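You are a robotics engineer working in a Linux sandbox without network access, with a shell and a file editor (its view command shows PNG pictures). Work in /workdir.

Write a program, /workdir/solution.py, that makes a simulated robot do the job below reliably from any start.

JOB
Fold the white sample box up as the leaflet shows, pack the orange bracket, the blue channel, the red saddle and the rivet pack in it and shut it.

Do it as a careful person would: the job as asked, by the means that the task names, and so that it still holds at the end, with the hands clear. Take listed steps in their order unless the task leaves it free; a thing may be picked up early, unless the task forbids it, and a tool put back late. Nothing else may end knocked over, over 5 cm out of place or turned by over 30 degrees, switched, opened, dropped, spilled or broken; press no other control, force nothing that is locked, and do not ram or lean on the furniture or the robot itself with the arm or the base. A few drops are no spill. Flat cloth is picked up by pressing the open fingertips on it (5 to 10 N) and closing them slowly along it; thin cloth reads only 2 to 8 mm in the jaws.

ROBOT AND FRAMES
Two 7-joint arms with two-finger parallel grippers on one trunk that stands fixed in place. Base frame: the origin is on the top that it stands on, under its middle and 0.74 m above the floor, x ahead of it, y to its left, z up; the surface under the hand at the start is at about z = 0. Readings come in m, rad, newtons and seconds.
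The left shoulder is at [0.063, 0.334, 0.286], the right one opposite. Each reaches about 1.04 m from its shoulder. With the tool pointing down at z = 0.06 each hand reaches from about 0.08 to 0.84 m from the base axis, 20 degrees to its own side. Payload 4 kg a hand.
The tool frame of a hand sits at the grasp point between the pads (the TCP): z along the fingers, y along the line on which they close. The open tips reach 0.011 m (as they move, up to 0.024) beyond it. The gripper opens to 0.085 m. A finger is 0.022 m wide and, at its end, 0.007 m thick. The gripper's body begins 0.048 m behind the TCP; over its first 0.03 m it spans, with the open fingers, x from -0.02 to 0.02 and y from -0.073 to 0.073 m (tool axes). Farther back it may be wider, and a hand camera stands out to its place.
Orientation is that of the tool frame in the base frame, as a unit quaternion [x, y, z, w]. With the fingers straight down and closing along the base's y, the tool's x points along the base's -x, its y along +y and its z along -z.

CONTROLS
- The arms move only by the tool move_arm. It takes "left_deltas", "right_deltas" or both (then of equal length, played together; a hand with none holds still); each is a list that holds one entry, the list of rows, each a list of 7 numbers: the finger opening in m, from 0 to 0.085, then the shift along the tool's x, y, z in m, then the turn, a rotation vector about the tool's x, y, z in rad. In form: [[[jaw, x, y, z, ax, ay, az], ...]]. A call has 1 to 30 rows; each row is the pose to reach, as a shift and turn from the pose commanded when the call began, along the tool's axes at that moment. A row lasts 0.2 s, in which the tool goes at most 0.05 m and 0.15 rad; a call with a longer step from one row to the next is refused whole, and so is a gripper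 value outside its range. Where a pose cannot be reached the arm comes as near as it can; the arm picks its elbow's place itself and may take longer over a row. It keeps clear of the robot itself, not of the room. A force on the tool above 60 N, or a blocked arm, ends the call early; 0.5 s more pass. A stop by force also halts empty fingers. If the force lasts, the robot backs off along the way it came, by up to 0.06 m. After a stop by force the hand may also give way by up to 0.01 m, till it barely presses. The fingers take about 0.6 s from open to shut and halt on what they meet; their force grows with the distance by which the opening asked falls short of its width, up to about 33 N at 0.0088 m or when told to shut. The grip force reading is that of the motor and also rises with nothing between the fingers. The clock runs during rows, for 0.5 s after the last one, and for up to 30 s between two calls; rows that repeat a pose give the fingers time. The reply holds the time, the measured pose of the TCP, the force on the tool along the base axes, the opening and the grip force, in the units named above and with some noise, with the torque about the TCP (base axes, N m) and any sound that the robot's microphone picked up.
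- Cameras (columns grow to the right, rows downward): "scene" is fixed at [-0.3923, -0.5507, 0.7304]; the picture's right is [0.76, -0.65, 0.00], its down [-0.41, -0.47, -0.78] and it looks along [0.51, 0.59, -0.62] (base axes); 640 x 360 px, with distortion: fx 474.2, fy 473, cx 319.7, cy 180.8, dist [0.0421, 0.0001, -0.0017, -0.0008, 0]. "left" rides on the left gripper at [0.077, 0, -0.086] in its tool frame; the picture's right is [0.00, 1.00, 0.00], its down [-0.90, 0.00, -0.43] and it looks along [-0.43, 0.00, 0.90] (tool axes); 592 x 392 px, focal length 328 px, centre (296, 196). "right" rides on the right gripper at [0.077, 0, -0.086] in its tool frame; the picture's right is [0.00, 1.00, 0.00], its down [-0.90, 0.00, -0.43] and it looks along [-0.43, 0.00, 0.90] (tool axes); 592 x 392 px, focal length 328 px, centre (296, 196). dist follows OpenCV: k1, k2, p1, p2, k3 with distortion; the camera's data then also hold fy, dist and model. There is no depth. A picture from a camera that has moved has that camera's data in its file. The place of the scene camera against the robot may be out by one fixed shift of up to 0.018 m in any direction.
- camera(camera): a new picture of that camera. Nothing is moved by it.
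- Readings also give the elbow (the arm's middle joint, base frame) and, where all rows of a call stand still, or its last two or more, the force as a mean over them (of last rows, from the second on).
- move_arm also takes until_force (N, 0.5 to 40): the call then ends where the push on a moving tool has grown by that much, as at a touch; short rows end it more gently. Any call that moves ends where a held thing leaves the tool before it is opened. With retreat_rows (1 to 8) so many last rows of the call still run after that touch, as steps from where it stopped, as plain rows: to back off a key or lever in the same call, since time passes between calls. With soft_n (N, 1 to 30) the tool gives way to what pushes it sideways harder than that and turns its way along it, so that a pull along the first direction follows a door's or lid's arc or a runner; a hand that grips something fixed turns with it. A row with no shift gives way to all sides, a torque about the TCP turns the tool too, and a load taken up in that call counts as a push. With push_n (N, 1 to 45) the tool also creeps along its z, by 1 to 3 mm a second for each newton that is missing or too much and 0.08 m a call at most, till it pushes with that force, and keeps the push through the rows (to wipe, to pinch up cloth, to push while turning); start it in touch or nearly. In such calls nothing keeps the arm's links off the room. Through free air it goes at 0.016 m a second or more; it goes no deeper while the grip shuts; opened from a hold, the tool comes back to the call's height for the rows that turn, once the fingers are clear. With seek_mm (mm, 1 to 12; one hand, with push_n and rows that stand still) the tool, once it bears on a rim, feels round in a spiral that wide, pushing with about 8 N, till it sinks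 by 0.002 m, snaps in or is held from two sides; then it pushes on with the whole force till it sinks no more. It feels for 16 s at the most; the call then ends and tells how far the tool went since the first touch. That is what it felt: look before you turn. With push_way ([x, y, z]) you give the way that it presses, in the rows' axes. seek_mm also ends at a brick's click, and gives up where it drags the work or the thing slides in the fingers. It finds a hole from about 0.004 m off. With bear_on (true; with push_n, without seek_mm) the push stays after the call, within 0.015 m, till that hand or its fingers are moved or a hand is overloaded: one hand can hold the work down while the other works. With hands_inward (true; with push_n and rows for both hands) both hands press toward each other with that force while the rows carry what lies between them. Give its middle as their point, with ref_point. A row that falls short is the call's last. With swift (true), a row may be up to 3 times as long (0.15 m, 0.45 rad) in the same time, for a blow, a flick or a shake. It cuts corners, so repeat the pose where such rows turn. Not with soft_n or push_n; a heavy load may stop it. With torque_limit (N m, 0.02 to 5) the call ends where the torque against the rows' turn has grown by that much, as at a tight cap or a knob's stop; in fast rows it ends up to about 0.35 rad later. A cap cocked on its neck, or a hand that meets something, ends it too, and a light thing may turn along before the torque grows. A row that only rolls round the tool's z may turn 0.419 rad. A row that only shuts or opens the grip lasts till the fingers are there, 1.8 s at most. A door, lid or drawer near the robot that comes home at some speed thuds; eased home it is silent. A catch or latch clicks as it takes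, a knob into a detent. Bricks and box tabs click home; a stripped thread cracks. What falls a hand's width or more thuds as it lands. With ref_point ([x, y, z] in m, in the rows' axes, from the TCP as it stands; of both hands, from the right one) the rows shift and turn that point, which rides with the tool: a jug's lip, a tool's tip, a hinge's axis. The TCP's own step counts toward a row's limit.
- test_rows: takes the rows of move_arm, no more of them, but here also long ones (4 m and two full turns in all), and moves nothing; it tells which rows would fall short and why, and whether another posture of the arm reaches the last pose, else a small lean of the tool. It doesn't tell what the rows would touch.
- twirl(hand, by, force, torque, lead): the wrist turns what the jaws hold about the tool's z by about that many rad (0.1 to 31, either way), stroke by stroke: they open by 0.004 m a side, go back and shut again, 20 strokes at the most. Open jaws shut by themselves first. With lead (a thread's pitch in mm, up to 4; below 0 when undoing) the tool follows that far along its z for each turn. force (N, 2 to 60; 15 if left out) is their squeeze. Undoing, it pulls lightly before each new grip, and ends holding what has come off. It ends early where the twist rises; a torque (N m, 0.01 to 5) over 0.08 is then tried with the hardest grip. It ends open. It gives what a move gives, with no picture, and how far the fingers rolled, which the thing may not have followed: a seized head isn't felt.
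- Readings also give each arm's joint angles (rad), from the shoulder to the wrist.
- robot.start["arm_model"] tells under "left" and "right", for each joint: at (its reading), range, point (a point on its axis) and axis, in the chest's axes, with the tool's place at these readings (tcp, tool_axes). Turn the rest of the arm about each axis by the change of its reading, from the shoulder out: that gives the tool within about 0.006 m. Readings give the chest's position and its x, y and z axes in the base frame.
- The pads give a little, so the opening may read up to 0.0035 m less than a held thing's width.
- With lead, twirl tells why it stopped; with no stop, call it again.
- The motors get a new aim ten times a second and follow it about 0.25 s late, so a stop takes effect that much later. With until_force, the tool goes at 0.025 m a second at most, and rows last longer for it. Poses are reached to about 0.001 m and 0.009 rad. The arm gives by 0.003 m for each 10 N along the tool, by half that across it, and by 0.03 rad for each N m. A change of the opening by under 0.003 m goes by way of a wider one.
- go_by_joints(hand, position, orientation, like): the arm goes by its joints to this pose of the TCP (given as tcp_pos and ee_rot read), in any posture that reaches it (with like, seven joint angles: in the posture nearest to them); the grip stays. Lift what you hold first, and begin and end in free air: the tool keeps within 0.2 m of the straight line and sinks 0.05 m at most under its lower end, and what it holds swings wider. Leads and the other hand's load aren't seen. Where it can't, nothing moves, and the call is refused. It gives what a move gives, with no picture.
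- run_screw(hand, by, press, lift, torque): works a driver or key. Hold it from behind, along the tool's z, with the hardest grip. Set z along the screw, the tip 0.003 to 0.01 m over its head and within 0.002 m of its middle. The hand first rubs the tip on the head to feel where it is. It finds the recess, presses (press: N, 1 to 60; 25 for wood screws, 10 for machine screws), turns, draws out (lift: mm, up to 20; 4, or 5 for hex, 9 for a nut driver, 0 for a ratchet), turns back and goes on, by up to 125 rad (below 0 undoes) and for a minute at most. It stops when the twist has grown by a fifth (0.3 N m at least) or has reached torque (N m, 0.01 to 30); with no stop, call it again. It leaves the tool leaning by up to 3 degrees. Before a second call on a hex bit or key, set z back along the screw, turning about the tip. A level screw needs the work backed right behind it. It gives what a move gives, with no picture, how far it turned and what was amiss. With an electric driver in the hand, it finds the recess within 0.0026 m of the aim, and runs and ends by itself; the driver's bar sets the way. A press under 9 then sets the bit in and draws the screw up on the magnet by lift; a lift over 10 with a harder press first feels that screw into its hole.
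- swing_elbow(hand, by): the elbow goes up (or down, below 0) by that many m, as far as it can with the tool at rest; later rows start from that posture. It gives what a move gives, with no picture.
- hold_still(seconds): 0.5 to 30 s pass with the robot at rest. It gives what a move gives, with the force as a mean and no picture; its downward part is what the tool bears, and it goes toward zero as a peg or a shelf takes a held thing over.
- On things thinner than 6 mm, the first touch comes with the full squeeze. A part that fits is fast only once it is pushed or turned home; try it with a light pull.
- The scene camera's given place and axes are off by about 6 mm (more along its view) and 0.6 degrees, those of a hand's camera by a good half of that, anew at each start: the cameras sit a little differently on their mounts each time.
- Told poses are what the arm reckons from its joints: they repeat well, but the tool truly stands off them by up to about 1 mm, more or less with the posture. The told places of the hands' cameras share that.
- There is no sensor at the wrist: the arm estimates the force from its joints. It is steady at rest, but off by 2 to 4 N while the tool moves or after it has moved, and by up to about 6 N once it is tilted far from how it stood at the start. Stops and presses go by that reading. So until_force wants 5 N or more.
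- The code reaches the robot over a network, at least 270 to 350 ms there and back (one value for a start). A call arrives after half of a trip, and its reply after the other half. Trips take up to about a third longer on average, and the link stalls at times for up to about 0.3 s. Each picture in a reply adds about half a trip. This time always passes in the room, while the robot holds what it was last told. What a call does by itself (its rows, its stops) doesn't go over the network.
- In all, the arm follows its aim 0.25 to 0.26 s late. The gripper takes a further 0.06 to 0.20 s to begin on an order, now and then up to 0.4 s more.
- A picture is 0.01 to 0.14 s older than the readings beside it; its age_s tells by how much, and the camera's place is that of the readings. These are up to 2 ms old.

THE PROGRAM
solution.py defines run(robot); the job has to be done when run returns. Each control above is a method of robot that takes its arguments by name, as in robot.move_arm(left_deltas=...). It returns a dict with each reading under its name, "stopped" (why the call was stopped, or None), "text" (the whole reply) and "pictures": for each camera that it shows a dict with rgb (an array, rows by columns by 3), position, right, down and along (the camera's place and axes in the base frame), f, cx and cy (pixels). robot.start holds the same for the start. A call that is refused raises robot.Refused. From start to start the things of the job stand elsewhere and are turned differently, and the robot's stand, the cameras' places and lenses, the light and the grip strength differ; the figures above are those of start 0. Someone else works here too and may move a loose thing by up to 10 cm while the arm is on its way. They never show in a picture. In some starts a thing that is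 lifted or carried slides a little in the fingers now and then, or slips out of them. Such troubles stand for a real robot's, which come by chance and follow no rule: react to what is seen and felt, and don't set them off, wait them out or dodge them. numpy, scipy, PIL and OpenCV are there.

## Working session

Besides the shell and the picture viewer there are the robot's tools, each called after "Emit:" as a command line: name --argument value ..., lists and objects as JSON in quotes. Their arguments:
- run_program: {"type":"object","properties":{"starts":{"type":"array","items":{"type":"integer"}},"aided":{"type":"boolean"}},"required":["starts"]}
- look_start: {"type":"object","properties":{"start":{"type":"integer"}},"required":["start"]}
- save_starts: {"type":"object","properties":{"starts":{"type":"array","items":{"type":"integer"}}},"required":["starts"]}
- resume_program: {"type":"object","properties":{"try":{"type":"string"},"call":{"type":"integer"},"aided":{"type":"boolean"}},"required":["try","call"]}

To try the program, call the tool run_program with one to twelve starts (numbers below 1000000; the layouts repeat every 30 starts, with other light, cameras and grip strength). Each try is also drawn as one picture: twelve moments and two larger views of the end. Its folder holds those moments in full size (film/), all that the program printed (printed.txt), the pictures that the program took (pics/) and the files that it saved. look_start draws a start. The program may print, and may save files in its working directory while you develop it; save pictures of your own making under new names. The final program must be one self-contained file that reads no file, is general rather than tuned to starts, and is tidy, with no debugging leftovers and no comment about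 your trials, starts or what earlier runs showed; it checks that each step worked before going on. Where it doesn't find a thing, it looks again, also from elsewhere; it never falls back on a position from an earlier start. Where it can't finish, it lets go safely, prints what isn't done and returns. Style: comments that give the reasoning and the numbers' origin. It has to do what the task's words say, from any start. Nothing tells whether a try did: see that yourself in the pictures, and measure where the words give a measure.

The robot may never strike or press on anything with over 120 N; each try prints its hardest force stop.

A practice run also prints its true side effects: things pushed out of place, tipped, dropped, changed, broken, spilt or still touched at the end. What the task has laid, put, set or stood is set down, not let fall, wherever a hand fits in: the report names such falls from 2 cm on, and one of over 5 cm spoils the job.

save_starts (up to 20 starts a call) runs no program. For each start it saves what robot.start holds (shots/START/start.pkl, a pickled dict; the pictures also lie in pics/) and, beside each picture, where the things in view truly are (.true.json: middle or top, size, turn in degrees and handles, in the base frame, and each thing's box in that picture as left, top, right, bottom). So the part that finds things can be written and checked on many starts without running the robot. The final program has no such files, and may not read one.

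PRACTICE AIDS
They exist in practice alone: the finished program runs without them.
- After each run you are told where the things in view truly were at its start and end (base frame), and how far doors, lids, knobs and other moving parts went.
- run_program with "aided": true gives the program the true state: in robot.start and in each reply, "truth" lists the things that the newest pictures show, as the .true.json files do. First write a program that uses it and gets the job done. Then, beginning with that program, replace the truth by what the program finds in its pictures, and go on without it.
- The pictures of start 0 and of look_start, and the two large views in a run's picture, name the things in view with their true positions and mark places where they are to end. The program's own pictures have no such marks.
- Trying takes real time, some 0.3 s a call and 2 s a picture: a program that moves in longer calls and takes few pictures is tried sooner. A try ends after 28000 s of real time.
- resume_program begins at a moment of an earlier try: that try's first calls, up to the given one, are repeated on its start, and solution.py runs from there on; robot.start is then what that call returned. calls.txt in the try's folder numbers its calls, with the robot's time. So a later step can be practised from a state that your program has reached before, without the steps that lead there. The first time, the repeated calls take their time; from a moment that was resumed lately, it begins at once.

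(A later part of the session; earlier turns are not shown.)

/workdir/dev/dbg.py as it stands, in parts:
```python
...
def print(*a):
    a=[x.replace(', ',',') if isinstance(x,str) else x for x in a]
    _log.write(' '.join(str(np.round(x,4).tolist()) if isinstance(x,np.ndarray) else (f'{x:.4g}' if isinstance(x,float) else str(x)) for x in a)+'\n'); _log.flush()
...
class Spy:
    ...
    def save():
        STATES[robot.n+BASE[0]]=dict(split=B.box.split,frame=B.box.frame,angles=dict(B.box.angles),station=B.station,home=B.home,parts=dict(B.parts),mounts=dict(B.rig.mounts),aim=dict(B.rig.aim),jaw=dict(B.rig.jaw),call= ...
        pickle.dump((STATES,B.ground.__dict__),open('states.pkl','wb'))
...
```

```bash
cd /workdir; cat dev/src/45_sight.py; cat dev/src/55_bench.py
```

```text
# ---------------------------------------------------------------- seeing

CELL = 0.004                                # m; the table is mapped in such squares
MAP_FROM, MAP_SIZE = np.array([-0.3, -0.7]), (250, 350)
MAP = np.dstack([*(np.mgrid[:MAP_SIZE[0], :MAP_SIZE[1]] * CELL + MAP_FROM[:, None, None]), np.zeros(MAP_SIZE)])
BROWN = np.array([0.42, 0.326, 0.254])      # the table's shares of red, green and blue where the card is grey
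FAINT = 0.17                                # contrast; white on brown gives about 0.7, a crease's shadow 0.1


def cell_of(points):
    """The map's index of places, as a pair of arrays."""
    index = np.rint((np.asarray(points)[..., :2] - MAP_FROM) / CELL).astype(int)
    return tuple(np.moveaxis(np.clip(index, 0, np.subtract(MAP_SIZE, 1)), -1, 0))


def nudge(six):
    return pose(six[:3], Rotation.from_rotvec(six[3:]).as_matrix())


def hues(rgb):
    """A picture's hues in degrees, its saturations, and where it has the table's colour."""
    hue, colour, _ = cv2.split(cv2.cvtColor(cv2.GaussianBlur(rgb, (0, 0), 0.8), cv2.COLOR_RGB2HSV))
    return wrap(hue - 100) + 100, colour, (colour > 0.22) & (colour < 0.62) & (np.abs(hue - 26) < 14)


class View:
    """A hand camera's picture, with the robot itself masked out."""

    def __init__(self, hand, picture, mounts, tool, jaw, balls):
        self.hand, self.mounts = hand, mounts
        self.told = pose(picture["position"], np.transpose([picture[k] for k in ("right", "down", "along")]))
        self.focal, self.middle = picture["f"], np.array([picture["cx"], picture["cy"]]) - 0.5
        # Each camera has its own colour cast, warm on average; the table's known brown takes it out.
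        rgb = np.float32(picture["rgb"] / np.array([1.04, 1, 0.93]))
        browns = rgb[hues(rgb)[2]]
        if len(browns) > 5000:
            rgb *= BROWN / np.median(browns / np.maximum(browns.sum(1, keepdims=True), 1), 0)
        hue, self.colour, table = hues(rgb)
        self.hue, self.table = hue, np.float32(table)
        # Both the table and the card's cut edges are brown, so blue, and blue over red, set the
        # white faces off from them; the logarithm makes that contrast the same in light and shade.
        red, _, blue = cv2.split(cv2.GaussianBlur(rgb, (0, 0), 0.6))
        self.white = 0.7 * np.log((blue + 10) * (blue + 3) / (red + 3))
        self.clear = np.ones(hue.shape, np.float32)
        self.clear[290:] = 0        # the gripper's links fill the rows below
        for side in (1, -1):
            pad = itertools.product((-0.013, 0.0125), side * (jaw / 2 + np.array([-0.003, 0.016])),
                                    (-0.02, tip_length(jaw) + 0.001))
            cv2.fillConvexPoly(self.clear, cv2.convexHull(np.int32(self.pixels(apply(tool, list(pad))))), 0)
        rays = unit(np.dstack([*(np.mgrid[:hue.shape[0], :hue.shape[1]][::-1] - self.middle[:, None, None]),
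                               np.full(hue.shape, self.focal)])) @ self.told[:3, :3].T
        for ball in balls:
            line = ball[:3] - self.told[:3, 3]
            self.clear[rays @ line > np.sqrt(max(line @ line - (ball[3] + 0.008) ** 2, 0))] = 0

    @property
    def camera(self):
        return self.told @ nudge(self.mounts[self.hand])

    def pixels(self, points):
        camera = self.camera
        local = (points - camera[:3, 3]) @ camera[:3, :3]
        return self.middle + self.focal * local[..., :2] / np.maximum(local[..., 2:], 0.001)

    def place(self, pixel, height):
        """The point at a height that a pixel shows."""
        camera = self.camera
        ray = camera[:3, :3] @ [*(pixel - self.middle), self.focal]
        return camera[:3, 3] + ray * (height - camera[2, 3]) / ray[2]


def sample(image, pixels):
    return map_coordinates(image, np.moveaxis(pixels, -1, 0)[::-1], order=1)


def table_map(views, height=0.0):
    """The plane at a height, from above: 1 where table shows there, -1 where it does not, 0 unseen."""
    total, count = 0, 0
    for view in views:
        pixels = view.pixels(MAP + UP * height)
        seen = sample(view.clear, pixels)
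        total, count = total + seen * (2 * sample(view.table, pixels) - 1), count + seen
    return total / np.maximum(count, 1)


def search_box(views, box):
    """Rough places of the box, one for each half turn: table just outside its edges, none just inside."""
    *edges, cut = box.at(np.eye(4)).edges()
    points, outward, normals = (a[cut][::2] for a in edges)
    step = 0.007 * unit((outward - normals) * [1, 1, 0] + 1e-6)
    levels = np.rint(points[:, 2] / 0.02).astype(int)
    maps = {k: np.pad(table_map(views, k * 0.02), 70) for k in set(levels)}
    found = []
    for degrees in range(0, 360, 3):
        score = np.zeros(MAP_SIZE)
        for sign in (1, -1):
            shifts = np.rint(apply(turn(UP, degrees), points + sign * step) / CELL).astype(int) + 70
            for level, (i, j, _) in zip(levels, shifts):
                score += sign * maps[level][i:i + MAP_SIZE[0], j:j + MAP_SIZE[1]]
        found.append((score.max(), *(MAP_FROM + CELL * np.array(np.unravel_index(score.argmax(), MAP_SIZE))), degrees))
    best = max(found)
    rival = max(f for f in found if abs(wrap(f[3] - best[3])) > 90)
    return [box.at(on_table(*f[1:])) for f in (best, rival)]


Rims = collections.namedtuple("Rims", "index face pixels across length bright")


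def bright(face, normal):
    """An outer face that is not turned up gets its light from the table, and may look just as brown."""
    return (face > 0) | (normal[..., 2] > 0.4)


def rims(view, box, names=PANELS):
    """Where a view should show white card next to brown.

    A cut edge has a rim on each face. If the edge is turned toward the camera, the rim on the face
    in view counts, and the other one too where card lies behind it. If it is turned away, only
    the first one does, and like a crease only against the table. Gives the edge points' indices,
    their faces (1 inner, -1 outer) and, in the picture, their places, the directions from white
    to brown and the lengths of edge that they stand for.
    """
    box = box.at(box.frame_for(view.hand))
    points, outward, normals, cut = (np.concatenate([a, a]) for a in box.edges(names))
    index, face = np.arange(len(points)) % (len(points) // 2), np.repeat([1, -1], len(points) // 2)
    normals = normals * face[:, None]
    points = points + normals * HALF * MM
    eye = view.camera[:3, 3]
    toward = unit(eye - points)
    face_shown, edge_shown = (normals * toward).sum(1), (outward * toward).sum(1)
    brown = unit(outward * face_shown[:, None] - normals * edge_shown[:, None])
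    hidden, backed = box.sight(eye, points - brown * 2 * MM)
    covered, on_card = box.sight(eye, points + brown * 3 * MM)
    pixels = view.pixels(points)
    valid = np.where(cut & (edge_shown > 0.45), backed, (face_shown > 0.3) & ~on_card & ~covered)
    valid &= ~hidden & (sample(view.clear, pixels) > 0.99)
    along = view.pixels(points + np.cross(normals, outward) * 5 * MM) - pixels + 1e-9
    across = unit(along)[:, ::-1] * [1, -1]
    across *= np.sign(((view.pixels(points + brown * MM) - pixels) * across).sum(1))[:, None]
    lit = bright(face, normals) | (face_shown < 0)
    return Rims(*(a[valid] for a in (index, face, pixels, across, np.hypot(*along.T), lit)))


def contrast(view, rim, offsets):
    """The fall from white to brown at offsets across rims, averaged a little along them."""
    across = rim.across[:, None]
    places = rim.pixels[:, None] + offsets[:, None] * across
    places = places + np.array([-2, 0, 2])[:, None, None, None] * (across[..., ::-1] * [1, -1])
    clear = (sample(view.clear, places - across) * sample(view.clear, places + across)).min(0) > 0.99
    return (sample(view.white, places - across) - sample(view.white, places + across)).mean(0) * clear


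def match_rims(view, box, reach, names):
    """Like rims, but moved to the edges that the picture shows within reach of them."""
    rim, offsets = rims(view, box, names), np.arange(-reach, reach + 0.1, 0.25)
    falls = contrast(view, rim, offsets)
    off = offsets[(falls * (1 - 0.3 * np.abs(offsets) / reach)).argmax(1)]
    return Rims(*(a[falls.max(1) > FAINT] for a in rim._replace(pixels=rim.pixels + off[:, None] * rim.across)))


def rim_falls(views, box, names=PANELS):
    """The contrast at each rim that the views should show clearly, or do show, and its length in pixels."""
    falls, lengths, sure = np.hstack([(contrast(view, rim, np.linspace(-1.5, 1.5, 4)).max(1), rim.length, rim.bright)
                                      for view in views for rim in [rims(view, box, names)]])
    return np.array([falls, lengths])[:, (sure > 0) | (falls > FAINT)]


def fit_box(views, box, creases=(), calibrate=False, names=PANELS):
    """Fits the box's place and the given creases to the pictures, and the cameras' mounts if asked.

    Gives the box and the share of its rims that the pictures show where they should be.
    """
    def build(x):
        if calibrate:
            views[0].mounts.update(zip(HANDS, x[-12:].reshape(2, 6) * MM))
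        return Box(box.frame @ on_table(x[0] * MM, x[1] * MM, x[2]), box.angles, MM * np.append(x[3:5], 0)).folded(
            {name: box.angles[name] + change for name, change in zip(creases, x[5:])})

    def misses(x):
        trial = build(x)
        points, _, normals, _ = trial.edges(names)
        off = np.concatenate([
            ((view.pixels(points[i] + normals[i] * face[:, None] * HALF * MM + SIDE[view.hand] * trial.split)
              - pixels) * across).sum(1) for view, (i, face, pixels, across, *_) in zip(views, matches)])
        # A miss counts as no more than a third of the reach, so that a wrongly matched rim does not pull.
        return np.concatenate([off / np.hypot(1, 3 * off / reach), x / spread])

    # What the pictures leave open stays as it was: mm and degrees, then mm and mrad of the mounts.
    spread = np.array([20, 20, 10, 0.3, 0.3] + [4] * len(creases) + [8, 8, 8, 15, 15, 15] * 2 * calibrate)
    x = np.zeros(len(spread))
    for reach in (10, 5, 3):
        matches = [match_rims(view, build(x), reach, names) for view in views]
        x = least_squares(misses, x, max_nfev=12).x
    falls, _ = rim_falls(views, build(x), names)
    return build(x), (falls > FAINT).sum() / max(len(falls), 40)


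def support(views, box, names=PANELS):
    """How well the pictures bear a box out: by the rims of the named panels, and by what its card covers.

    A pixel of rim counts 1, or -1 where it is missing; ten pixels of table under the card also count -1.
    """
    falls, lengths = rim_falls(views, box, names)
    total = np.clip(falls / FAINT - 1, -1, 1) @ lengths
    for view in views:
        shown = np.zeros((2, *view.clear.shape), np.uint8)      # shaded and bright faces
        for name, place in box.places.items():
            corners = apply(place, np.insert(PANELS[name].corners, 2, HALF * MM, 1))
            face = np.sign((view.told[:3, 3] - corners[0]) @ place[:3, 2])
            cv2.fillConvexPoly(shown[int(bright(face, face * place[:3, 2]))], np.int32(view.pixels(corners)), 1)
        total += np.sum(view.clear * np.where(view.table, -0.1 * (shown[1] > shown[0]), 0.03 * shown.max(0)))
    return total


def fit_folding(views, box, foldings):
    """Fits a box whose creases are near one of the foldings (sets of angles); gives what fit_box gives."""
    moving = []
    for name, panel in PANELS.items():
        if name in foldings[0] or panel.parent in moving:
            moving.append(name)
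    if "base" not in moving:
        box, share = fit_box(views, box, names=[name for name in PANELS if name not in moving])
    if not moving:
        return box, share
    trials = sorted(map(box.folded, foldings), key=lambda trial: -support(views, trial, moving))
    creases = [name for name in foldings[0] if name != "wall top"]      # too narrow for its angle to show
    return max((fit_box(views, trial, creases) for trial in trials[:2 + len(trials) // 100]),
               key=lambda fit: support(views, fit[0]))


# ---------------------------------------------------------------- the workplace

MIDDLE = pose((0.047, 0, 0))        # the flat blank fits in the smallest circle about this point
RADIUS = 0.11                       # m; the mean distance of its area from there
ABOVE = 0.09                        # m; fingertips at this height pass over walls and parts


def key_poses(tools, height):
    """Seven poses that stand for a piece of work, from above its start to above its end."""
    tools = [tools[k] for k in np.rint(np.linspace(0, len(tools) - 1, 5)).astype(int)]
    return np.array([hover(tools[0], height), *tools, hover(tools[-1], height)])


def push_spots():
    """Where a finger can move the flat blank: a point, and the outward directions of the edges there.

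    A plain edge has one, a notch has two, and a spot on top of the card has none.
    """
    points, outward, _, cut = Box(np.eye(4)).edges()
    spots = [(point * [1, 1, 0], out[None]) for point, out in zip(points[cut][::4], outward[cut][::4])
             for ends in [point + 0.011 * np.outer((1, -1), np.cross(UP, out))]
             if on_blank(ends - 0.003 * out).all() and not on_blank(ends + 0.016 * out).any()]
    for u, v, ways in ((102.9, 95.9, (0, 137)), (-105.7, 93.5, (95, 180)), (-120, 70, ()), (0, 70, ()), (150, 70, ())):
        spots += [(MM * np.array([u, v * s, 0]), np.reshape([(cosd(way), sind(way) * s, 0) for way in ways], (-1, 3)))
                  for s in (1, -1)]
    return spots


def against(frame, spot, axes, off):
    """The shut fingertips down at the table, a little off the edges of a spot."""
    point, outward = apply(frame, spot[0]), spot[1] @ frame[:3, :3].T
    tool = tip_at(point, axes)
    sole = apply(tool, block(np.linspace(-0.011, 0.011, 12), np.linspace(-0.0065, 0.0065, 7), [tip_length(0)]))
    return pose(np.linalg.pinv(outward) @ (off - ((sole[sole[:, 2] < CARD * MM] - point) @ outward.T).min(0))) @ tool


def push_miss(spots, motion):
    """By how much fingers at these spots fail to give the blank a motion, from 0 to 1.

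    A flat thing slides along the force on it and turns with that force's moment, taken at the
    mean radius of its area. The friction at an edge is not trusted fully, and that on top of the
    card even less: it slips under a finger almost as readily as on the table.
    """
    def miss(friction):
        pushes = [(point - MIDDLE[:3, 3], side * friction * np.cross(UP, out) - out) for point, outward in spots
                  for out in (outward if len(outward) else block((1, -1), (1, -1), [0])) for side in (1, -1)]
        return nnls(np.transpose([force + np.cross(arm, force) / RADIUS for arm, force in pushes]), motion)[1]
    return (miss(0.1) + 2 * miss(0.4)) / 3 + 0.2 * sum(not len(outward) for _, outward in spots)


class Bench:
    """Keeps track of where the box and the parts are, and moves them about."""

    def __init__(self, robot):
< truncated lines 285-376 >
...    starts = [self.box.folded({"base": 0}), *search_box(views, guess)]
                box, share = max([(box, share)] + [fit_folding(views, start, foldings) for start in starts],
                                 key=lambda fit: support(views, fit[0]))
            if share > (0.55 if spread else 0.66):
                self.follow(box if box.angles["base"] > 10 else box.folded({"base": 0}))
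                return not spread
        raise Trouble("the box was not found")

    # ------------------------------------------------------------ moving the parts

    def obstacles(self, but=None):
        parts = [moved(frame, PARTS[name].balls) for name, frame in self.parts.items() if name != but]
        return np.vstack([self.box.balls(), *parts])

    def part_way(self, name, goal, height):
        """The frames through which a part is carried to a goal at a height, or None if the lid is in the way."""
        start, end = (raised(frame, height - frame[2, 3]) for frame in (self.parts[name], goal))
        for x in (max(start[0, 3], 0.13), end[0, 3]):      # first out from beside the mast, or round the lid
            bend = pose((x - start[0, 3], 0, 0)) @ start
            frames = [bend, *between(bend, end, 0.01, 0.1)]
            if gap(np.array([moved(frame, PARTS[name].balls) for frame in frames]), self.box.balls(0.03)).min() > 0.002:
                return np.array([self.parts[name], start, *key_poses(frames, 0)[1:-1], goal])
        return None

    def plan_part(self, name, goals, height):
        """How to carry a part to one of the goals at a height: the plan, its poses and the grip's width."""
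        around, options = self.obstacles(name), []
        goals = [goal for goal in goals if gap(moved(goal, PARTS[name].balls), around) > 0.003]
        ways = [way for goal in goals if (way := self.part_way(name, goal, height)) is not None]
        for grip, flip, lean in itertools.product(PARTS[name].grips, (-90, 90), range(-30, 31, 10)):
            direction, middle, width = grip
            liking = 0.15 * (grip == PARTS[name].grips[0]) - abs(lean) / 100
            # The tips stay 6 mm up, above card and flanges; the pads' middle is 9 mm higher.
            grasp = on_table(0, middle * MM, direction + flip) @ tip_at(
                np.array([-0.009 * sind(lean), 0, 0.006]), hand_axes(0, (lean, 0)), width * MM)
            hand = np.vstack([finger_balls((width + 9) * MM), HAND_BALLS[4:]])
            for rank, way in enumerate(ways):
                tools = way @ grasp
                room = min(gap(moved(tools[k], hand), around) for k in (0, -1))
                if room > 0:
                    options.append(([hover(tools[0], ABOVE), *tools, hover(tools[-1], ABOVE)], width * MM,
                                    liking + 50 * min(room, 0.006) - rank / 50))
        if not options:
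            return None
        plan = self.rig.plan_one(np.array([o[0] for o in options]), np.array([o[2] for o in options]))
        return (plan, *options[plan.work][:2]) if plan.ease > 0.05 else None

    def move_part(self, name, goals, height):
        """Tries once to carry a part to one of the goals; tells whether there was a way to.

        Afterwards its place is known again, whether it arrived, had been moved or slipped out.
        """
        rig, expected = self.rig, self.parts[name]
        choice = self.plan_part(name, goals, height)
        if not choice:
            return False
        plan, run, width = choice
        hand, wide = plan.hand, width + 0.012
        self.travel(plan.goals)
        rig.grip(hand, max(wide, 0.05))      # shut, the fingers would hide the part's near end
        stayed = self.see_part(name, [rig.look(hand)])
        # All parts but the bracket look the same after half a turn, and nobody turns it that far.
        frame = min((self.parts[name] @ turn(UP, flip) for flip in (0, 180)), key=lambda f: apart(f, expected))
        if np.linalg.norm(frame[:3, 3] - expected[:3, 3]) > 0.008 or apart(frame, expected) > 0.025:
            return True
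        if not stayed:
            self.travel(plan.goals)
            rig.grip(hand, wide)
        grasp = frame @ np.linalg.inv(expected) @ run[1]
        with rig.attempt():
            rig.move(hand, [(hover(grasp, ABOVE), wide, SLOW), (hover(grasp, 0.045), wide, EASY)])
            if rig.move(hand, [(grasp, wide, 2 * SLOW)], until_force=8):
                raise Trouble(f"the fingers do not get round the {name}")
            rig.grip(hand, max(width - 0.015, 0))
            if not self.holds(hand, width):
                raise Trouble(f"the {name} is not properly between the fingers")
            rig.move(hand, [(raised(grasp, height - frame[2, 3]), rig.jaw[hand], EASY)]
                     + [(tool, rig.jaw[hand], 2 * EASY) for tool in run[3:-2]])
        if self.holds(hand, width):
            down = raised(rig.aim[hand], run[-2][2, 3] - 0.001 - rig.aim[hand][2, 3])
            rig.move(hand, [(down, rig.jaw[hand], SLOW)], until_force=7)
        rig.grip(hand, max(width, rig.width(hand)) + 0.008)
        rig.leave([hand], ABOVE)
        rig.grip(hand, max(wide, 0.05))
        self.see_part(name, [rig.look(hand)])
        return True

    def holds(self, hand, width):
        """The pads give by up to 3.5 mm, and a part that has fallen on its side is 6 mm narrower."""
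        return max(width - 0.0095, 0.0003) < self.rig.width(hand) < width + 0.003

    def set_aside(self, name, taken, near, headings):
        """Tries to put a part on bare table near a place, away from the taken ground and the other parts."""
        others = np.array([frame[:3, 3] for n, frame in self.parts.items() if n != name])
        free = (self.ground.bare > 0.04) & (taken > 0.06) & (np.abs(MAP - (0.27, 0, 0)) < (0.12, 0.45, 1)).all(2)
        spots = [spot for spot in MAP[::8, ::8][free[::8, ::8]] if np.linalg.norm(others - spot, axis=1).min() > 0.08]
        spots.sort(key=lambda spot: np.linalg.norm(spot - near))
        spots = spots[:2] + spots[2::len(spots) // 6 + 1]
        return self.move_part(name, [on_table(*spot[:2], degrees) for spot in spots for degrees in headings], 0.036)

    def swept(self, frames):
        """For each cell of the map, how far it is from the box in any of these frames."""
        mask = np.zeros(MAP_SIZE, bool)
        for frame in frames:
            mask[cell_of(self.box.at(frame).balls(0))] = True
        return distances(mask)

    def clear_way(self, frames):
        """Sets aside the parts that the box would sweep in these frames, the most awkward first."""
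        swept = self.swept(frames)
        for _ in range(16):
            in_way = sorted((frame[0, 3], name, frame) for name, frame in self.parts.items()
                            if swept[cell_of(frame[:3, 3])] < 0.045 and not self.inside(name, 0.015))
            if not in_way:
                return
            if not any(self.set_aside(name, swept, frame[:3, 3], heading(frame) + np.array([0, 70, -70]))
                       for _, name, frame in in_way):
                break
        raise Trouble("a part lies in the way of the box")

    def inside(self, name, slack=0.0):
        """Whether a part lies in the tray, clear of where the lid's flap and wings go."""
        corners = apply(np.linalg.inv(self.box.frame) @ self.parts[name], PARTS[name].corners)
        within = np.abs(corners[:, :2] - (0.003, 0)) - slack < (0.04, 0.085)
        return self.box.angles["inner wall"] > 60 and within.all()

    # ------------------------------------------------------------ moving the box

    def room_round(self, frame, shifts=np.zeros(3)):
        """The distance from the box to what stands on the table, for each shift.

        The leaflet leans away by over half of any height, and flat card passes under the mast's foot.
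        """
        points = self.box.at(frame).edges()[0] + shifts[..., None, :]
        mast = np.linalg.norm(points - MAST_BALLS[0, :3], axis=-1) - MAST_BALLS[0, 3] + (points[..., 2] < CARD * MM)
        return np.minimum(self.ground.free[cell_of(points - points[..., 2:] * [0.5, 0, 0])], mast).min(-1)

    def route(self, goal):
        """Frames from the box's place to the goal, which swerve as gently as keeps 25 mm of room."""
        frames = between(self.box.frame @ MIDDLE, goal @ MIDDLE, 0.012, 0.1) @ np.linalg.inv(MIDDLE)
        shifts = MM * np.array(block(range(-40, 41, 5), range(-80, 81, 10), [0]))
        swerves, straight = ((shifts[:, None] - shifts) ** 2).sum(2), len(shifts) // 2
        costs, routes = swerves[straight], [[]] * len(shifts)      # the best way to each shift of the next frame
        for frame in frames[:-1]:
            onward = swerves + costs + 30 * np.maximum(0.025 - self.room_round(frame, shifts), 0) ** 2
            onward += 0.01 * swerves[straight]
            costs, routes = onward.min(1), [routes[k] + [pose(shifts[k]) @ frame] for k in onward.argmin(1)]
        return routes[straight] + [goal]

    def approach(self, plan):
        """Takes the hands above their work; tells whether the box is still where the plan took it to be."""
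        if plan.ease <= 0:
            raise Trouble("the hands cannot reach the box")
        planned = self.box.frame
        self.travel(plan.goals)
        stayed = self.see_box()
        if apart(planned, self.box.frame) > 0.008:
            return False
        if not stayed:
            self.travel(plan.goals)
        return True

    def plan_push(self, frames):
        """How to push the blank through frames: the plan, and for each hand the poses along its way."""
        step = np.linalg.inv(frames[0] @ MIDDLE) @ frames[-1] @ MIDDLE
        shift, spin = apply(turn(UP, -heading(step) / 2), step[:3, 3]), UP * np.radians(heading(step))
        spots = [(point, outward) for point, outward in push_spots()
                 if min(outward @ unit(shift + np.cross(spin, point - MIDDLE[:3, 3])), default=-1) < -0.3]
        axes = [hand_axes(way, lean) for lean in ((0, 0), (14, 0), (8, 14), (8, -14), (26, 0)) for way in (0, 90, -90)]
        options, around = [], self.obstacles()
        for a, (k, spot) in itertools.product(axes, enumerate(spots)):
            ways = [against(frames[0], spot, a, 0.006)] + [against(frame, spot, a, MM) for frame in frames]
            if min(gap(moved(tool, HAND_BALLS), around) for tool in ways[::2]) > 0.008:
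                options.append((k, ways))
        index, runs = [k for k, _ in options], np.array([key_poses(ways, ABOVE) for _, ways in options])
        liking = -3 * np.array([[push_miss((a, b), unit(shift + RADIUS * spin)) for a in spots] for b in spots])
        liking = liking[np.ix_(index, index)]
        plan = max(self.rig.plan_two(runs, runs, liking), self.rig.plan_one(runs, liking.diagonal() - 0.5),
                   key=lambda plan: plan.score)
        return plan, {hand: options[k][1] for hand, k in ((plan.hand, plan.work), (other(plan.hand), plan.help))
                      if k is not None}

    def push(self, route):
        """Pushes the flat blank along the first part of a route."""
        rig = self.rig
        for count in (8, 4):
            frames = [self.box.frame, *route[:count]]
            plan, ways = self.plan_push(frames)
            if plan.ease > 0.25 and plan.score > 0.1:
                break
        if self.approach(plan):
            ways = {hand: self.box.frame_for(hand) @ np.linalg.inv(frames[0]) @ way for hand, way in ways.items()}
            with rig.attempt():
                rig.play({hand: rig.path(hand, [(hover(way[0], 0.005), 0, 2 * EASY), (way[0], 0, SLOW)])
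                          for hand, way in ways.items()})
                rig.play({hand: [(pose(place, a[:3, :3]), 0) for a, b in zip(way, way[1:])
                                 for place in np.linspace(a[:3, 3], b[:3, 3], 4)[1:]] for hand, way in ways.items()})
            rig.play({hand: rig.path(hand, [(hover(rig.aim[hand], ABOVE), 0, 2 * EASY)]) for hand in ways})
            self.box = self.box.at(frames[-1])
            self.see_box()

    def carry(self, route, walls):
        """Takes the box by a standing wall (name, thickness in mm) and leads it along the first part of a route."""
        rig, grips = self.rig, []
        for lean, (name, thick), way in itertools.product((0, 12, -12, 24, -24), walls, (90, -90)):
            crease = PANELS[name].crease
            top = apply(self.box.at(np.eye(4)).places[name] @ crease, MM * np.array([WALL, 0, thick / 2]))
            grips.append((tip_at(top - 0.014 * UP, crease[:3, :3] @ hand_axes(way, (0, lean))), thick))
        # The double wall is the last resort, as each grip on it works its tabs out by 0.3 mm.
        liking = np.linspace(0, -0.2, len(grips)) - [0.9 * (thick > CARD) for _, thick in grips]
        legs = [[self.box.frame, *route[:count]] for count in (20, 8, 3)]
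        plans = [rig.plan_one(np.array([key_poses(leg @ grasp, 0.12) for grasp, _ in grips]), liking) for leg in legs]
        plan, frames = max(zip(plans, legs), key=lambda option: min(option[0].score, 0.2) + len(option[1]) / 500)
        if self.approach(plan):
            hand, (grasp, thick) = plan.hand, grips[plan.work]
            jaw, first = min(thick + 15, 22) * MM, self.box.frame @ grasp
            with rig.attempt():
                rig.grip(hand, jaw)
                rig.move(hand, [(first @ pose(-0.025 * UP), jaw, EASY), (first, jaw, 2 * SLOW)])
                rig.grip(hand, (thick - CARD) * MM)
                rig.move(hand, [(frame @ grasp, rig.jaw[hand], EASY) for frame in frames[1:]])
            frame = rig.aim[hand] @ np.linalg.inv(grasp)
            self.follow(self.box.at(on_table(*frame[:2, 3], heading(frame))))
            rig.grip(hand, jaw)
            rig.leave([hand], 0.12)
            self.see_box()

    def shift(self, goal):
        """Brings the box to another place on the table."""
        walls = [(name, CARD) for name in SIDES.values() if self.box.angles[name] > 70]
        if self.box.angles["wall top"] > 80:      # rolled in and locked
            walls.append(("front wall", ROLL_TOP + CARD))
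        for _ in until(lambda: apart(self.box.frame, goal) < 0.012, 20, "the box does not follow the hands"):
            route = self.route(goal)
            self.clear_way(route)
            if walls:
                self.carry(route, walls)
            else:
                self.push(route)

    def stations(self, home):
        """Places for the box, nearest to home first, with table under its base and nothing standing close."""
        frames = [pose((x, y, 0)) @ home @ turn(UP, degrees) for x in np.arange(-3, 4) * 0.02
                  for y in np.arange(-3, 4) * 0.04 for degrees in (0, 25, -25)]
        frames = [f for f in frames if self.room_round(f) > 0.02 and self.ground.bare[cell_of(f[:3, 3])] > 0.075]
        if not frames:
            raise Trouble("there is no room for the box")
        return sorted(frames, key=lambda frame: apart(frame, home))
```

```bash
cd /workdir; sed -n 55,160p dev/src/55_bench.py; cat v/packed.py; tail -30 runs/091_start141/calls.txt | cut -c1-160
```

```text
        self.rig = Rig(robot)
        self.box = Box(np.eye(4))
        self.foldings = None
        self.parts = {}
        self.ground = None

    def travel(self, goals):
        self.rig.travel(goals, self.box.balls(LOW))

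    def follow(self, box):
        """Takes note of the box's new state; the parts in it have come along."""
        motion = box.frame @ np.linalg.inv(self.box.frame)
        self.parts.update({name: motion @ frame for name, frame in self.parts.items() if self.inside(name, 0.015)})
        self.box = box

    # ------------------------------------------------------------ looking

    def look_from(self, place, lean=0):
        """A picture from each hand, with the left one at a place and the right one opposite."""
        self.travel({h: self.rig.goal(h, place, hand_axes(0, (lean, 0))) for h in HANDS})
        return [self.rig.look(h) for h in HANDS]

    def overview(self, spread):
        """Pictures of the whole workplace, from ahead and from straight above."""
        return self.look_from((0.4, spread, 0.45), -28) + self.look_from((0.195 + spread / 2, spread, 0.42))

    def look_at(self, targets, ways, distance, hands=HANDS):
        """A picture of the first target within easy reach, with the camera facing one of the ways."""
        leans = [(0, 0), (12, 0), (0, 12), (0, -12), (12, 12), (12, -12)]
        runs = np.array([[viewpoint(target, hand_axes(way, lean), distance)]
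                         for target in targets for lean in leans for way in ways])
        plan = self.rig.plan_one(runs, np.linspace(0, -0.5, len(runs)), hands)
        if plan.ease < 0.2:
            return []
        self.travel(plan.goals)
        return [self.rig.look(plan.hand)]

    def search(self, views):
        """The box wherever the pictures show it, and the share of its rims that they show."""
        return max((fit_box(views, box) for box in search_box(views, self.box)), key=lambda fit: fit[1])

    def survey(self):
        """Finds everything. The flat blank, seen from all sides, also tells how the cameras sit."""
        rig = self.rig
        rig.play({h: rig.path(h, [(hover(rig.aim[h], 0.32), 0, 2 * EASY)]) for h in HANDS})
        for spread in (0.15, 0.25, 0.12):
            high = self.overview(spread)
            self.box = self.search(high)[0]
            self.map_ground(high)
            views, targets = list(high), apply(self.box.frame, [(0.047, 0, 0), (-0.02, 0, 0), (0.12, 0, 0)])
            for hand, side in zip(HANDS, (1, -1)):
                for way, distance in ((50, 0.24), (-40, 0.22), (-110, 0.34), (-170, 0.24)):
                    views += self.look_at(targets, [side * way, side * (way + 25)], distance, [hand])
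            self.box, share = fit_box(views, self.box, calibrate=True)
            if share > 0.85:
                self.map_ground(high)
                for name in PARTS:
                    self.see_part(name, views)
                return
        raise Trouble("the flat box was not found")

    def map_ground(self, views):
        parts = [find_part(views, name, self.box) for name in PARTS]
        self.ground = Ground(views, self.box, [frame for frame in parts if frame is not None])
        self.rig.room = self.ground.balls
        self.rig.walls[:, 1] = np.add(self.ground.ends, (-0.135, 0.135))      # one stands 0.14 m beside the table

    def see_part(self, name, views):
        """Finds a part in these pictures or else in new ones; tells whether these were enough."""
        for spread in (None, 0.15, 0.3, 0.42):
            frame = find_part(self.overview(spread) if spread else views, name, self.box)
            if frame is not None:
                self.parts[name] = frame
                return not spread
        raise Trouble(f"the {name} was not found")

    def see_box(self, foldings=None, from_above=False):
        """Measures the box anew; tells whether the hands could stay where they are for it.

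        After work on creases, foldings lists the angles that they may have now. Several creases
        in a row are only told apart with the help of pictures from above. Without foldings, only
        those with a long lever are measured, as they settle a little with every touch.
        """
        self.foldings = foldings = foldings or [
            {name: angle for name in ("base", "back wall", "lid") if (angle := self.box.angles[name]) > 10}]
        views = [self.rig.look(h) for h in HANDS] + (self.look_from((0.27, 0.13, 0.24)) if from_above else [])
        for spread in (None, 0.15, 0.25):
            views = self.overview(spread) if spread else views
            box, share = fit_folding(views, self.box, foldings)
            if share < 0.75:      # it may have been moved, or the raised tray may have come down
                guess = self.box.folded(foldings[len(foldings) // 2])
                starts = [self.box.folded({"base": 0}), *search_box(views, guess)]
                box, share = max([(box, share)] + [fit_folding(views, start, foldings) for start in starts],
                                 key=lambda fit: support(views, fit[0]))
            if share > (0.55 if spread else 0.66):
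                self.follow(box if box.angles["base"] > 10 else box.folded({"base": 0}))
                return not spread
        raise Trouble("the box was not found")

    # ------------------------------------------------------------ moving the parts

    def obstacles(self, but=None):
        parts = [moved(frame, PARTS[name].balls) for name, frame in self.parts.items() if name != but]
        return np.vstack([self.box.balls(), *parts])

    def part_way(self, name, goal, height):
import sys,glob,json,cv2,numpy as np
tiles=[]
for run in sorted(glob.glob(f'runs/{sys.argv[1]}_start*')):
    pics=sorted(glob.glob(run+'/pics/*.png'),key=lambda p:int(p.split('/')[-1].split('_')[0]))
    best=None
    for p in pics[::-1][:40]:
        im=cv2.imread(p); h=cv2.cvtColor(im,cv2.COLOR_BGR2HSV)
        H,S,V=h[...,0],h[...,1],h[...,2]
        blue=(H>100)&(H<125)&(S>140)&(V>50); yel=(H>19)&(H<32)&(S>170)&(V>80)
        red=((H<4)|(H>175))&(S>170)&(V>60)
        if blue.sum()>350 and yel.sum()>350 and red.sum()>150:
            ys,xs=np.nonzero(blue|yel); best=(p,im,int(xs.mean()),int(ys.mean())); break
    if best is None: print(run,'none'); continue
    p,im,x,y=best
    x=int(np.clip(x,160,592-160)); y=int(np.clip(y,140,392-140))
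    t=im[y-140:y+140,x-160:x+160].copy()
    cv2.putText(t,run.split('start')[1]+' '+p.split('/')[-1]+f' /{pics[-1].split("/")[-1][:3]}',(3,14),0,0.5,(0,255,0),1)
    tiles.append(t)
while len(tiles)%4: tiles.append(np.zeros_like(tiles[0]))
cv2.imwrite('v/a.png',np.vstack([np.hstack(tiles[i:i+4]) for i in range(0,len(tiles),4)]))
519 1494.9 s go_by_joints
520 1497.2 s go_by_joints
521 1497.5 s camera
522 1498.0 s camera
523 1500.8 s go_by_joints
524 1503.3 s go_by_joints
525 1503.6 s camera
526 1504.2 s camera
527 1505.7 s camera
528 1506.2 s camera
529 1508.2 s move_arm
530 1509.2 s move_arm
531 1510.8 s move_arm
532 1512.4 s move_arm
533 1515.5 s go_by_joints
534 1517.8 s go_by_joints
535 1518.2 s camera
536 1518.7 s camera
537 1521.6 s go_by_joints
538 1524.0 s go_by_joints
539 1524.3 s camera
540 1524.9 s camera
541 1526.6 s camera
542 1527.1 s camera
543 1533.2 s move_arm
544 1534.3 s move_arm
545 1536.0 s move_arm
546 1537.6 s move_arm
547 1540.6 s go_by_joints
548 1542.9 s go_by_joints
```

```bash
cd /workdir; ls runs/091_start141/pics | grep png | tail -14; python3 -c "
from PIL import Image
import glob
f=sorted(glob.glob('runs/091_start141/pics/*.png'))[-12:]
f=f[:4]
W=Image.new('RGB',(592*2,392*2))
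for i,p in enumerate(f): W.paste(Image.open(p),(592*(i%2),392*(i//2)))
W.save('v/b.png'); print(f)
"
```

```text
570_left.png
571_right.png
578_left.png
579_right.png
582_left.png
583_right.png
584_left.png
585_right.png
592_left.png
593_right.png
596_left.png
597_right.png
598_left.png
599_right.png
['runs/091_start141/pics/578_left.png', 'runs/091_start141/pics/579_right.png', 'runs/091_start141/pics/582_left.png', 'runs/091_start141/pics/583_right.png']
```

View /workdir/v/b.png

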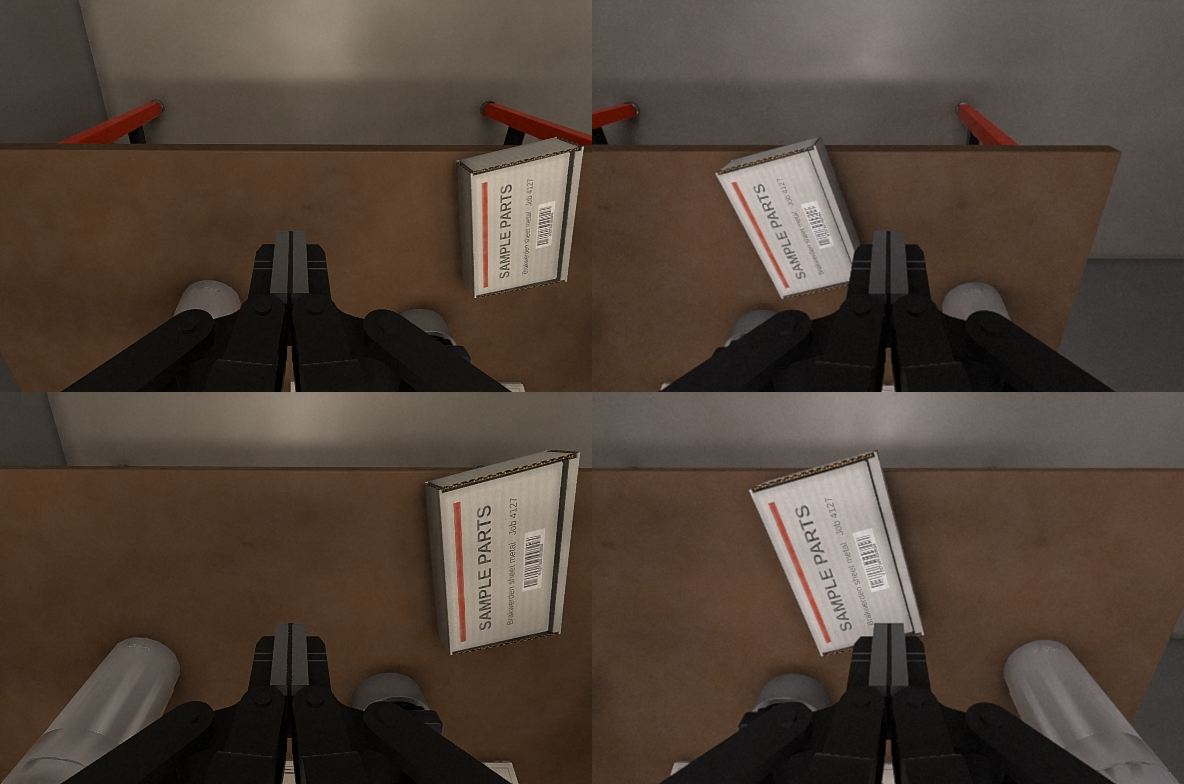

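```bash
cd /workdir; cat v/creep.py; ls v dev | head -80; cat runs/091_start141/pics/584_left.json; cat dev/src/40_box.py; grep -n "def look" -A22 dev/src/30_rig.py
```

```text
import glob,cv2,json,sys,numpy as np
for run in sorted(sum([glob.glob(f'runs/{b}_start*') for b in sys.argv[1:]],[])):
    out=[]
    for cam in ('left','right'):
        pics=sorted(glob.glob(run+f'/pics/*_{cam}.png'),key=lambda p:int(p.split('/')[-1].split('_')[0]))[-2:]
        a,b=[cv2.GaussianBlur(cv2.imread(p,0).astype(np.float32),(0,0),1) for p in pics]
        j=[json.load(open(p[:-3]+'json')) for p in pics]
        c=j[0]
        def proj(P):
            d=np.array(P)-c['position']; z=d@c['along']; return int(c['cx']+c['f']*(d@c['right'])/z),int(c['cy']+c['f']*(d@c['down'])/z)
        x,y=proj([0.235,-0.105,0.04])
        m=np.zeros(a.shape,np.uint8); m[y-28:y+28,x-14:x+14]=1
        w=np.eye(2,3,dtype=np.float32)
        try: cv2.findTransformECC(a,b,w,cv2.MOTION_TRANSLATION,(3,50,1e-6),m,1)
        except Exception as e: w[:]=np.nan
        out.append(f"{cam} moved cam {1000*np.linalg.norm(np.array(j[0]['position'])-j[1]['position']):.1f}mm  lid px {w[0,2]:+.2f} {w[1,2]:+.2f}")
    print(run[-3:],*out,sep=' | ')
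dev:
base0.py
boxposes.json
brief.sh
build.sh
dbg.py
fake.py
last.sh
lay.py
lib.py
lint.py
mont.py
off.py
old
resume.py
sheet.py
solution_088.py
src
src_062
src_066
src_073
src_078
src_079
src_081
src_082
src_087
src_091
state.py
sub.py
t.py
t0.py
t_056.py
t_full.py
tools.py

v:
a.png
b.png
b2.py
b3.py
bench.py
c.png
cal.py
cal2.py
cal3.py
cal4.py
chk10.py
chk11.py
chk12.py
chk13.py
chk14.py
chk15.py
chk16.py
chk17.py
chk9.py
cnt9.py
col.py
creep.py
dry9.py
ends.py
gap9.py
lay.png
leaf10.py
leaf9.py
lift9.py
lock9.py
m0.png
m1.png
m2.png
m3.png
m4.png
maps.py
marg.py
packed.py
part.py
parts.py
parts2.py
pics.py
plan1.py
plan2.py
{"position": [0.3479, 0.13, 0.3509], "right": [0.0033, -1.0, -0.0034], "down": [-0.9015, -0.0044, 0.4328], "along": [-0.4328, 0.0017, -0.9015], "f": 327.7, "cx": 296.0, "cy": 196.0, "age_s": 0.046}# ---------------------------------------------------------------- the box
# The blank is given lying flat, in mm: origin on the table under the base's middle, u toward the
# lid, v to the left. The figures are measured from close pictures of the flat blank.

CARD = 3.0              # thickness; the creases bend about its middle
HALF = CARD / 2
WALL = 39.0             # height of the walls, from crease to crease or edge
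EAR_AT = 55.7           # the ears' creases, from the middle of a side
ROLL_TOP, INNER = 7.0, 36.5
LID, WING, FLAP = 108.5, 30.3, 31.0

SIDES = {1: "left side", -1: "right side"}
WINGS = {1: "left wing", -1: "right wing"}
TABS = {1: "left tab", -1: "right tab"}
EARS = {(1, 1): "left back ear", (1, -1): "left front ear", (-1, 1): "right back ear", (-1, -1): "right front ear"}


class Panel:
    """A stiff piece of the card, joined to its parent by a crease."""

    def __init__(self, parent, crease, corners):
        self.parent = parent
        # The crease's frame: origin on the table, x outward over the panel, y along the crease.
        self.crease = on_table(crease[0] * MM, crease[1] * MM, crease[2])
        self.corners = cv2.convexHull(np.float32(corners))[:, 0].astype(float) * MM
        self.runs = np.roll(self.corners, -1, 0) - self.corners
        self.normals = unit(self.runs[:, ::-1] * [1, -1])
        spans = zip(self.corners.min(0), self.corners.max(0))
        grid = itertools.product(*(np.linspace(low, high, int((high - low) / 0.014) + 2) for low, high in spans))
        self.balls = np.array([[u, v, HALF * MM, CARD * MM] for u, v in grid])

    def fold(self, degrees):
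        return turn(-self.crease[:3, 1], degrees, self.crease[:3, 3] + UP * HALF * MM)

    def covers(self, points):
        return (points[:, :2] @ self.normals.T <= (self.corners * self.normals).sum(1)).all(1)


def make_panels():
    def both(*corners):
        return [(u, v * side) for u, v in corners for side in (1, -1)]

    panels = {
        "base": Panel(None, (59, 0, 180), both((-59, 96.5), (59, 96.5))),
        "front wall": Panel("base", (-59, 0, 180), both((-59, 97.5), (-98, 97.5))),
        "wall top": Panel("front wall", (-98, 0, 180), both((-98, 93.5), (-105, 93.5))),
        "inner wall": Panel("wall top", (-105, 0, 180), both((-105, 93.5), (-141.5, 90.5))),
        "back wall": Panel("base", (59, 0, 0), both((59, 96), (98, 96))),
        "lid": Panel("back wall", (98, 0, 0), both((98, 92.7), (206.5, 92.7))),
        "flap": Panel("lid", (206.5, 0, 0), both((206.5, 87.3), (237.4, 75.8)))}
    for s in (1, -1):
        panels[SIDES[s]] = Panel("base", (0, 96.5 * s, 90 * s),
                                 [(u, v * s) for u in (-EAR_AT, EAR_AT) for v in (96.5, 135.5)])
        panels[TABS[s]] = Panel("inner wall", (-141.5, 52 * s, 180),
                                [(u, v * s) for u, v in ((-141.5, 35), (-145, 36), (-145, 68), (-141.5, 69))])
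        wing = [(104.6, 92.7), (107.7, 101), (118.5, 112.5), (138, 123), (189, 123), (200.2, 92.7)]
        panels[WINGS[s]] = Panel("lid", (163, 92.7 * s, 90 * s), np.multiply(wing, (1, s)))
    for (s, end), name in EARS.items():
        tip = 104.3 - 1.4 * end
        ear = [(EAR_AT, 99), (tip, 99), (tip, 123.3), (85.3 - end, 133.3), (EAR_AT, 133.3)]
        panels[name] = Panel(SIDES[s], (EAR_AT * end, 116 * s, 90 - 90 * end), np.multiply(ear, (end, s)))
    return panels


PANELS = make_panels()


def on_blank(points):
    return np.any([panel.covers(points) for panel in PANELS.values()], 0)


def outline(name):
    """Points every 5 mm round a panel, the outward direction at each, and whether the card is cut there."""
    panel, points, outward = PANELS[name], [], []
    for corner, run, normal in zip(panel.corners, panel.runs, panel.normals):
        n = int(np.linalg.norm(run) / 0.005)
        points += [[*(corner + run * (k + 0.5) / n), HALF * MM] for k in range(n)]
        outward += [[*normal, 0]] * n
    points, outward = np.array(points), np.array(outward)
    return points, outward, ~on_blank(points + outward * MM)


OUTLINES = {name: outline(name) for name in PANELS}


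class Box:
    """Where the box lies and how far each crease is folded (degrees; 0 is flat, 90 square).

    The angle of the base is its tilt about the back crease. Each arm misjudges its own place by
    about 1 mm, so the left one finds the box shifted by split and the right one by the opposite.
    """

    def __init__(self, frame, angles=None, split=np.zeros(3)):
        self.frame, self.angles, self.split = frame, angles or dict.fromkeys(PANELS, 0.0), split

    def at(self, frame):
        return Box(frame, self.angles, self.split)

    def folded(self, angles):
        return Box(self.frame, {**self.angles, **angles}, self.split)

    def frame_for(self, hand):
        return pose(SIDE[hand] * self.split) @ self.frame

    def places(self):
        """For each panel, the motion from the flat blank to where it is now."""
        places = {}
        for name, panel in PANELS.items():
            place = places.get(panel.parent, self.frame)
            places[name] = place @ panel.fold(self.angles[name]) if self.angles[name] else place
        return places

    def edges(self, names=PANELS):
        """Points round panels, the outward directions there, the panels' inner normals, and which are cut."""
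        sets = []
        for name in names:
            place, (points, outward, cut) = self.places[name], OUTLINES[name]
            sets.append((apply(place, points), outward @ place[:3, :3].T, np.tile(place[:3, 2], (len(cut), 1)), cut))
        return [np.concatenate(column) for column in zip(*sets)]

    def balls(self, above=0.006):
        """The card above a height, as small balls."""
        balls = np.vstack([moved(self.places[name], panel.balls) for name, panel in PANELS.items()])
        return balls[balls[:, 2] > above]

    def sight(self, eye, points):
        """Tells for each point whether card lies in front of it, and whether card lies behind it."""
        front, behind = np.zeros((2, len(points)), bool)
        reach = np.linalg.norm(points - eye, axis=1)
        for name, place in self.places.items():
            start, ends = ((p - place[:3, 3]) @ place[:3, :3] for p in (eye, points))
            share = (HALF * MM - start[2]) / (ends[:, 2] - start[2] + 1e-9)
            hit = PANELS[name].covers(start + share[:, None] * (ends - start))
            front |= hit & ((share - 1) * reach < -HALF * MM)
            behind |= hit & ((share - 1) * reach >= -HALF * MM)
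        return front, behind


257:    def look(self, hand):
258-        """A picture from a hand's camera."""
259-        body = [MAST_BALLS, self.arms[hand].balls(self.joints(hand))[len(HAND_BALLS):],
260-                self.arms[other(hand)].balls(self.joints(other(hand)))] + [arm.foot for arm in self.arms.values()]
261-        picture = self.robot.camera(camera=hand)["pictures"][hand]
262-        return View(hand, picture, self.mounts, self.tool(hand), self.width(hand), np.vstack(body))
263-
264-
```

```bash
cd /workdir; python3 v/packed.py 091
```

```text
(no output)
```

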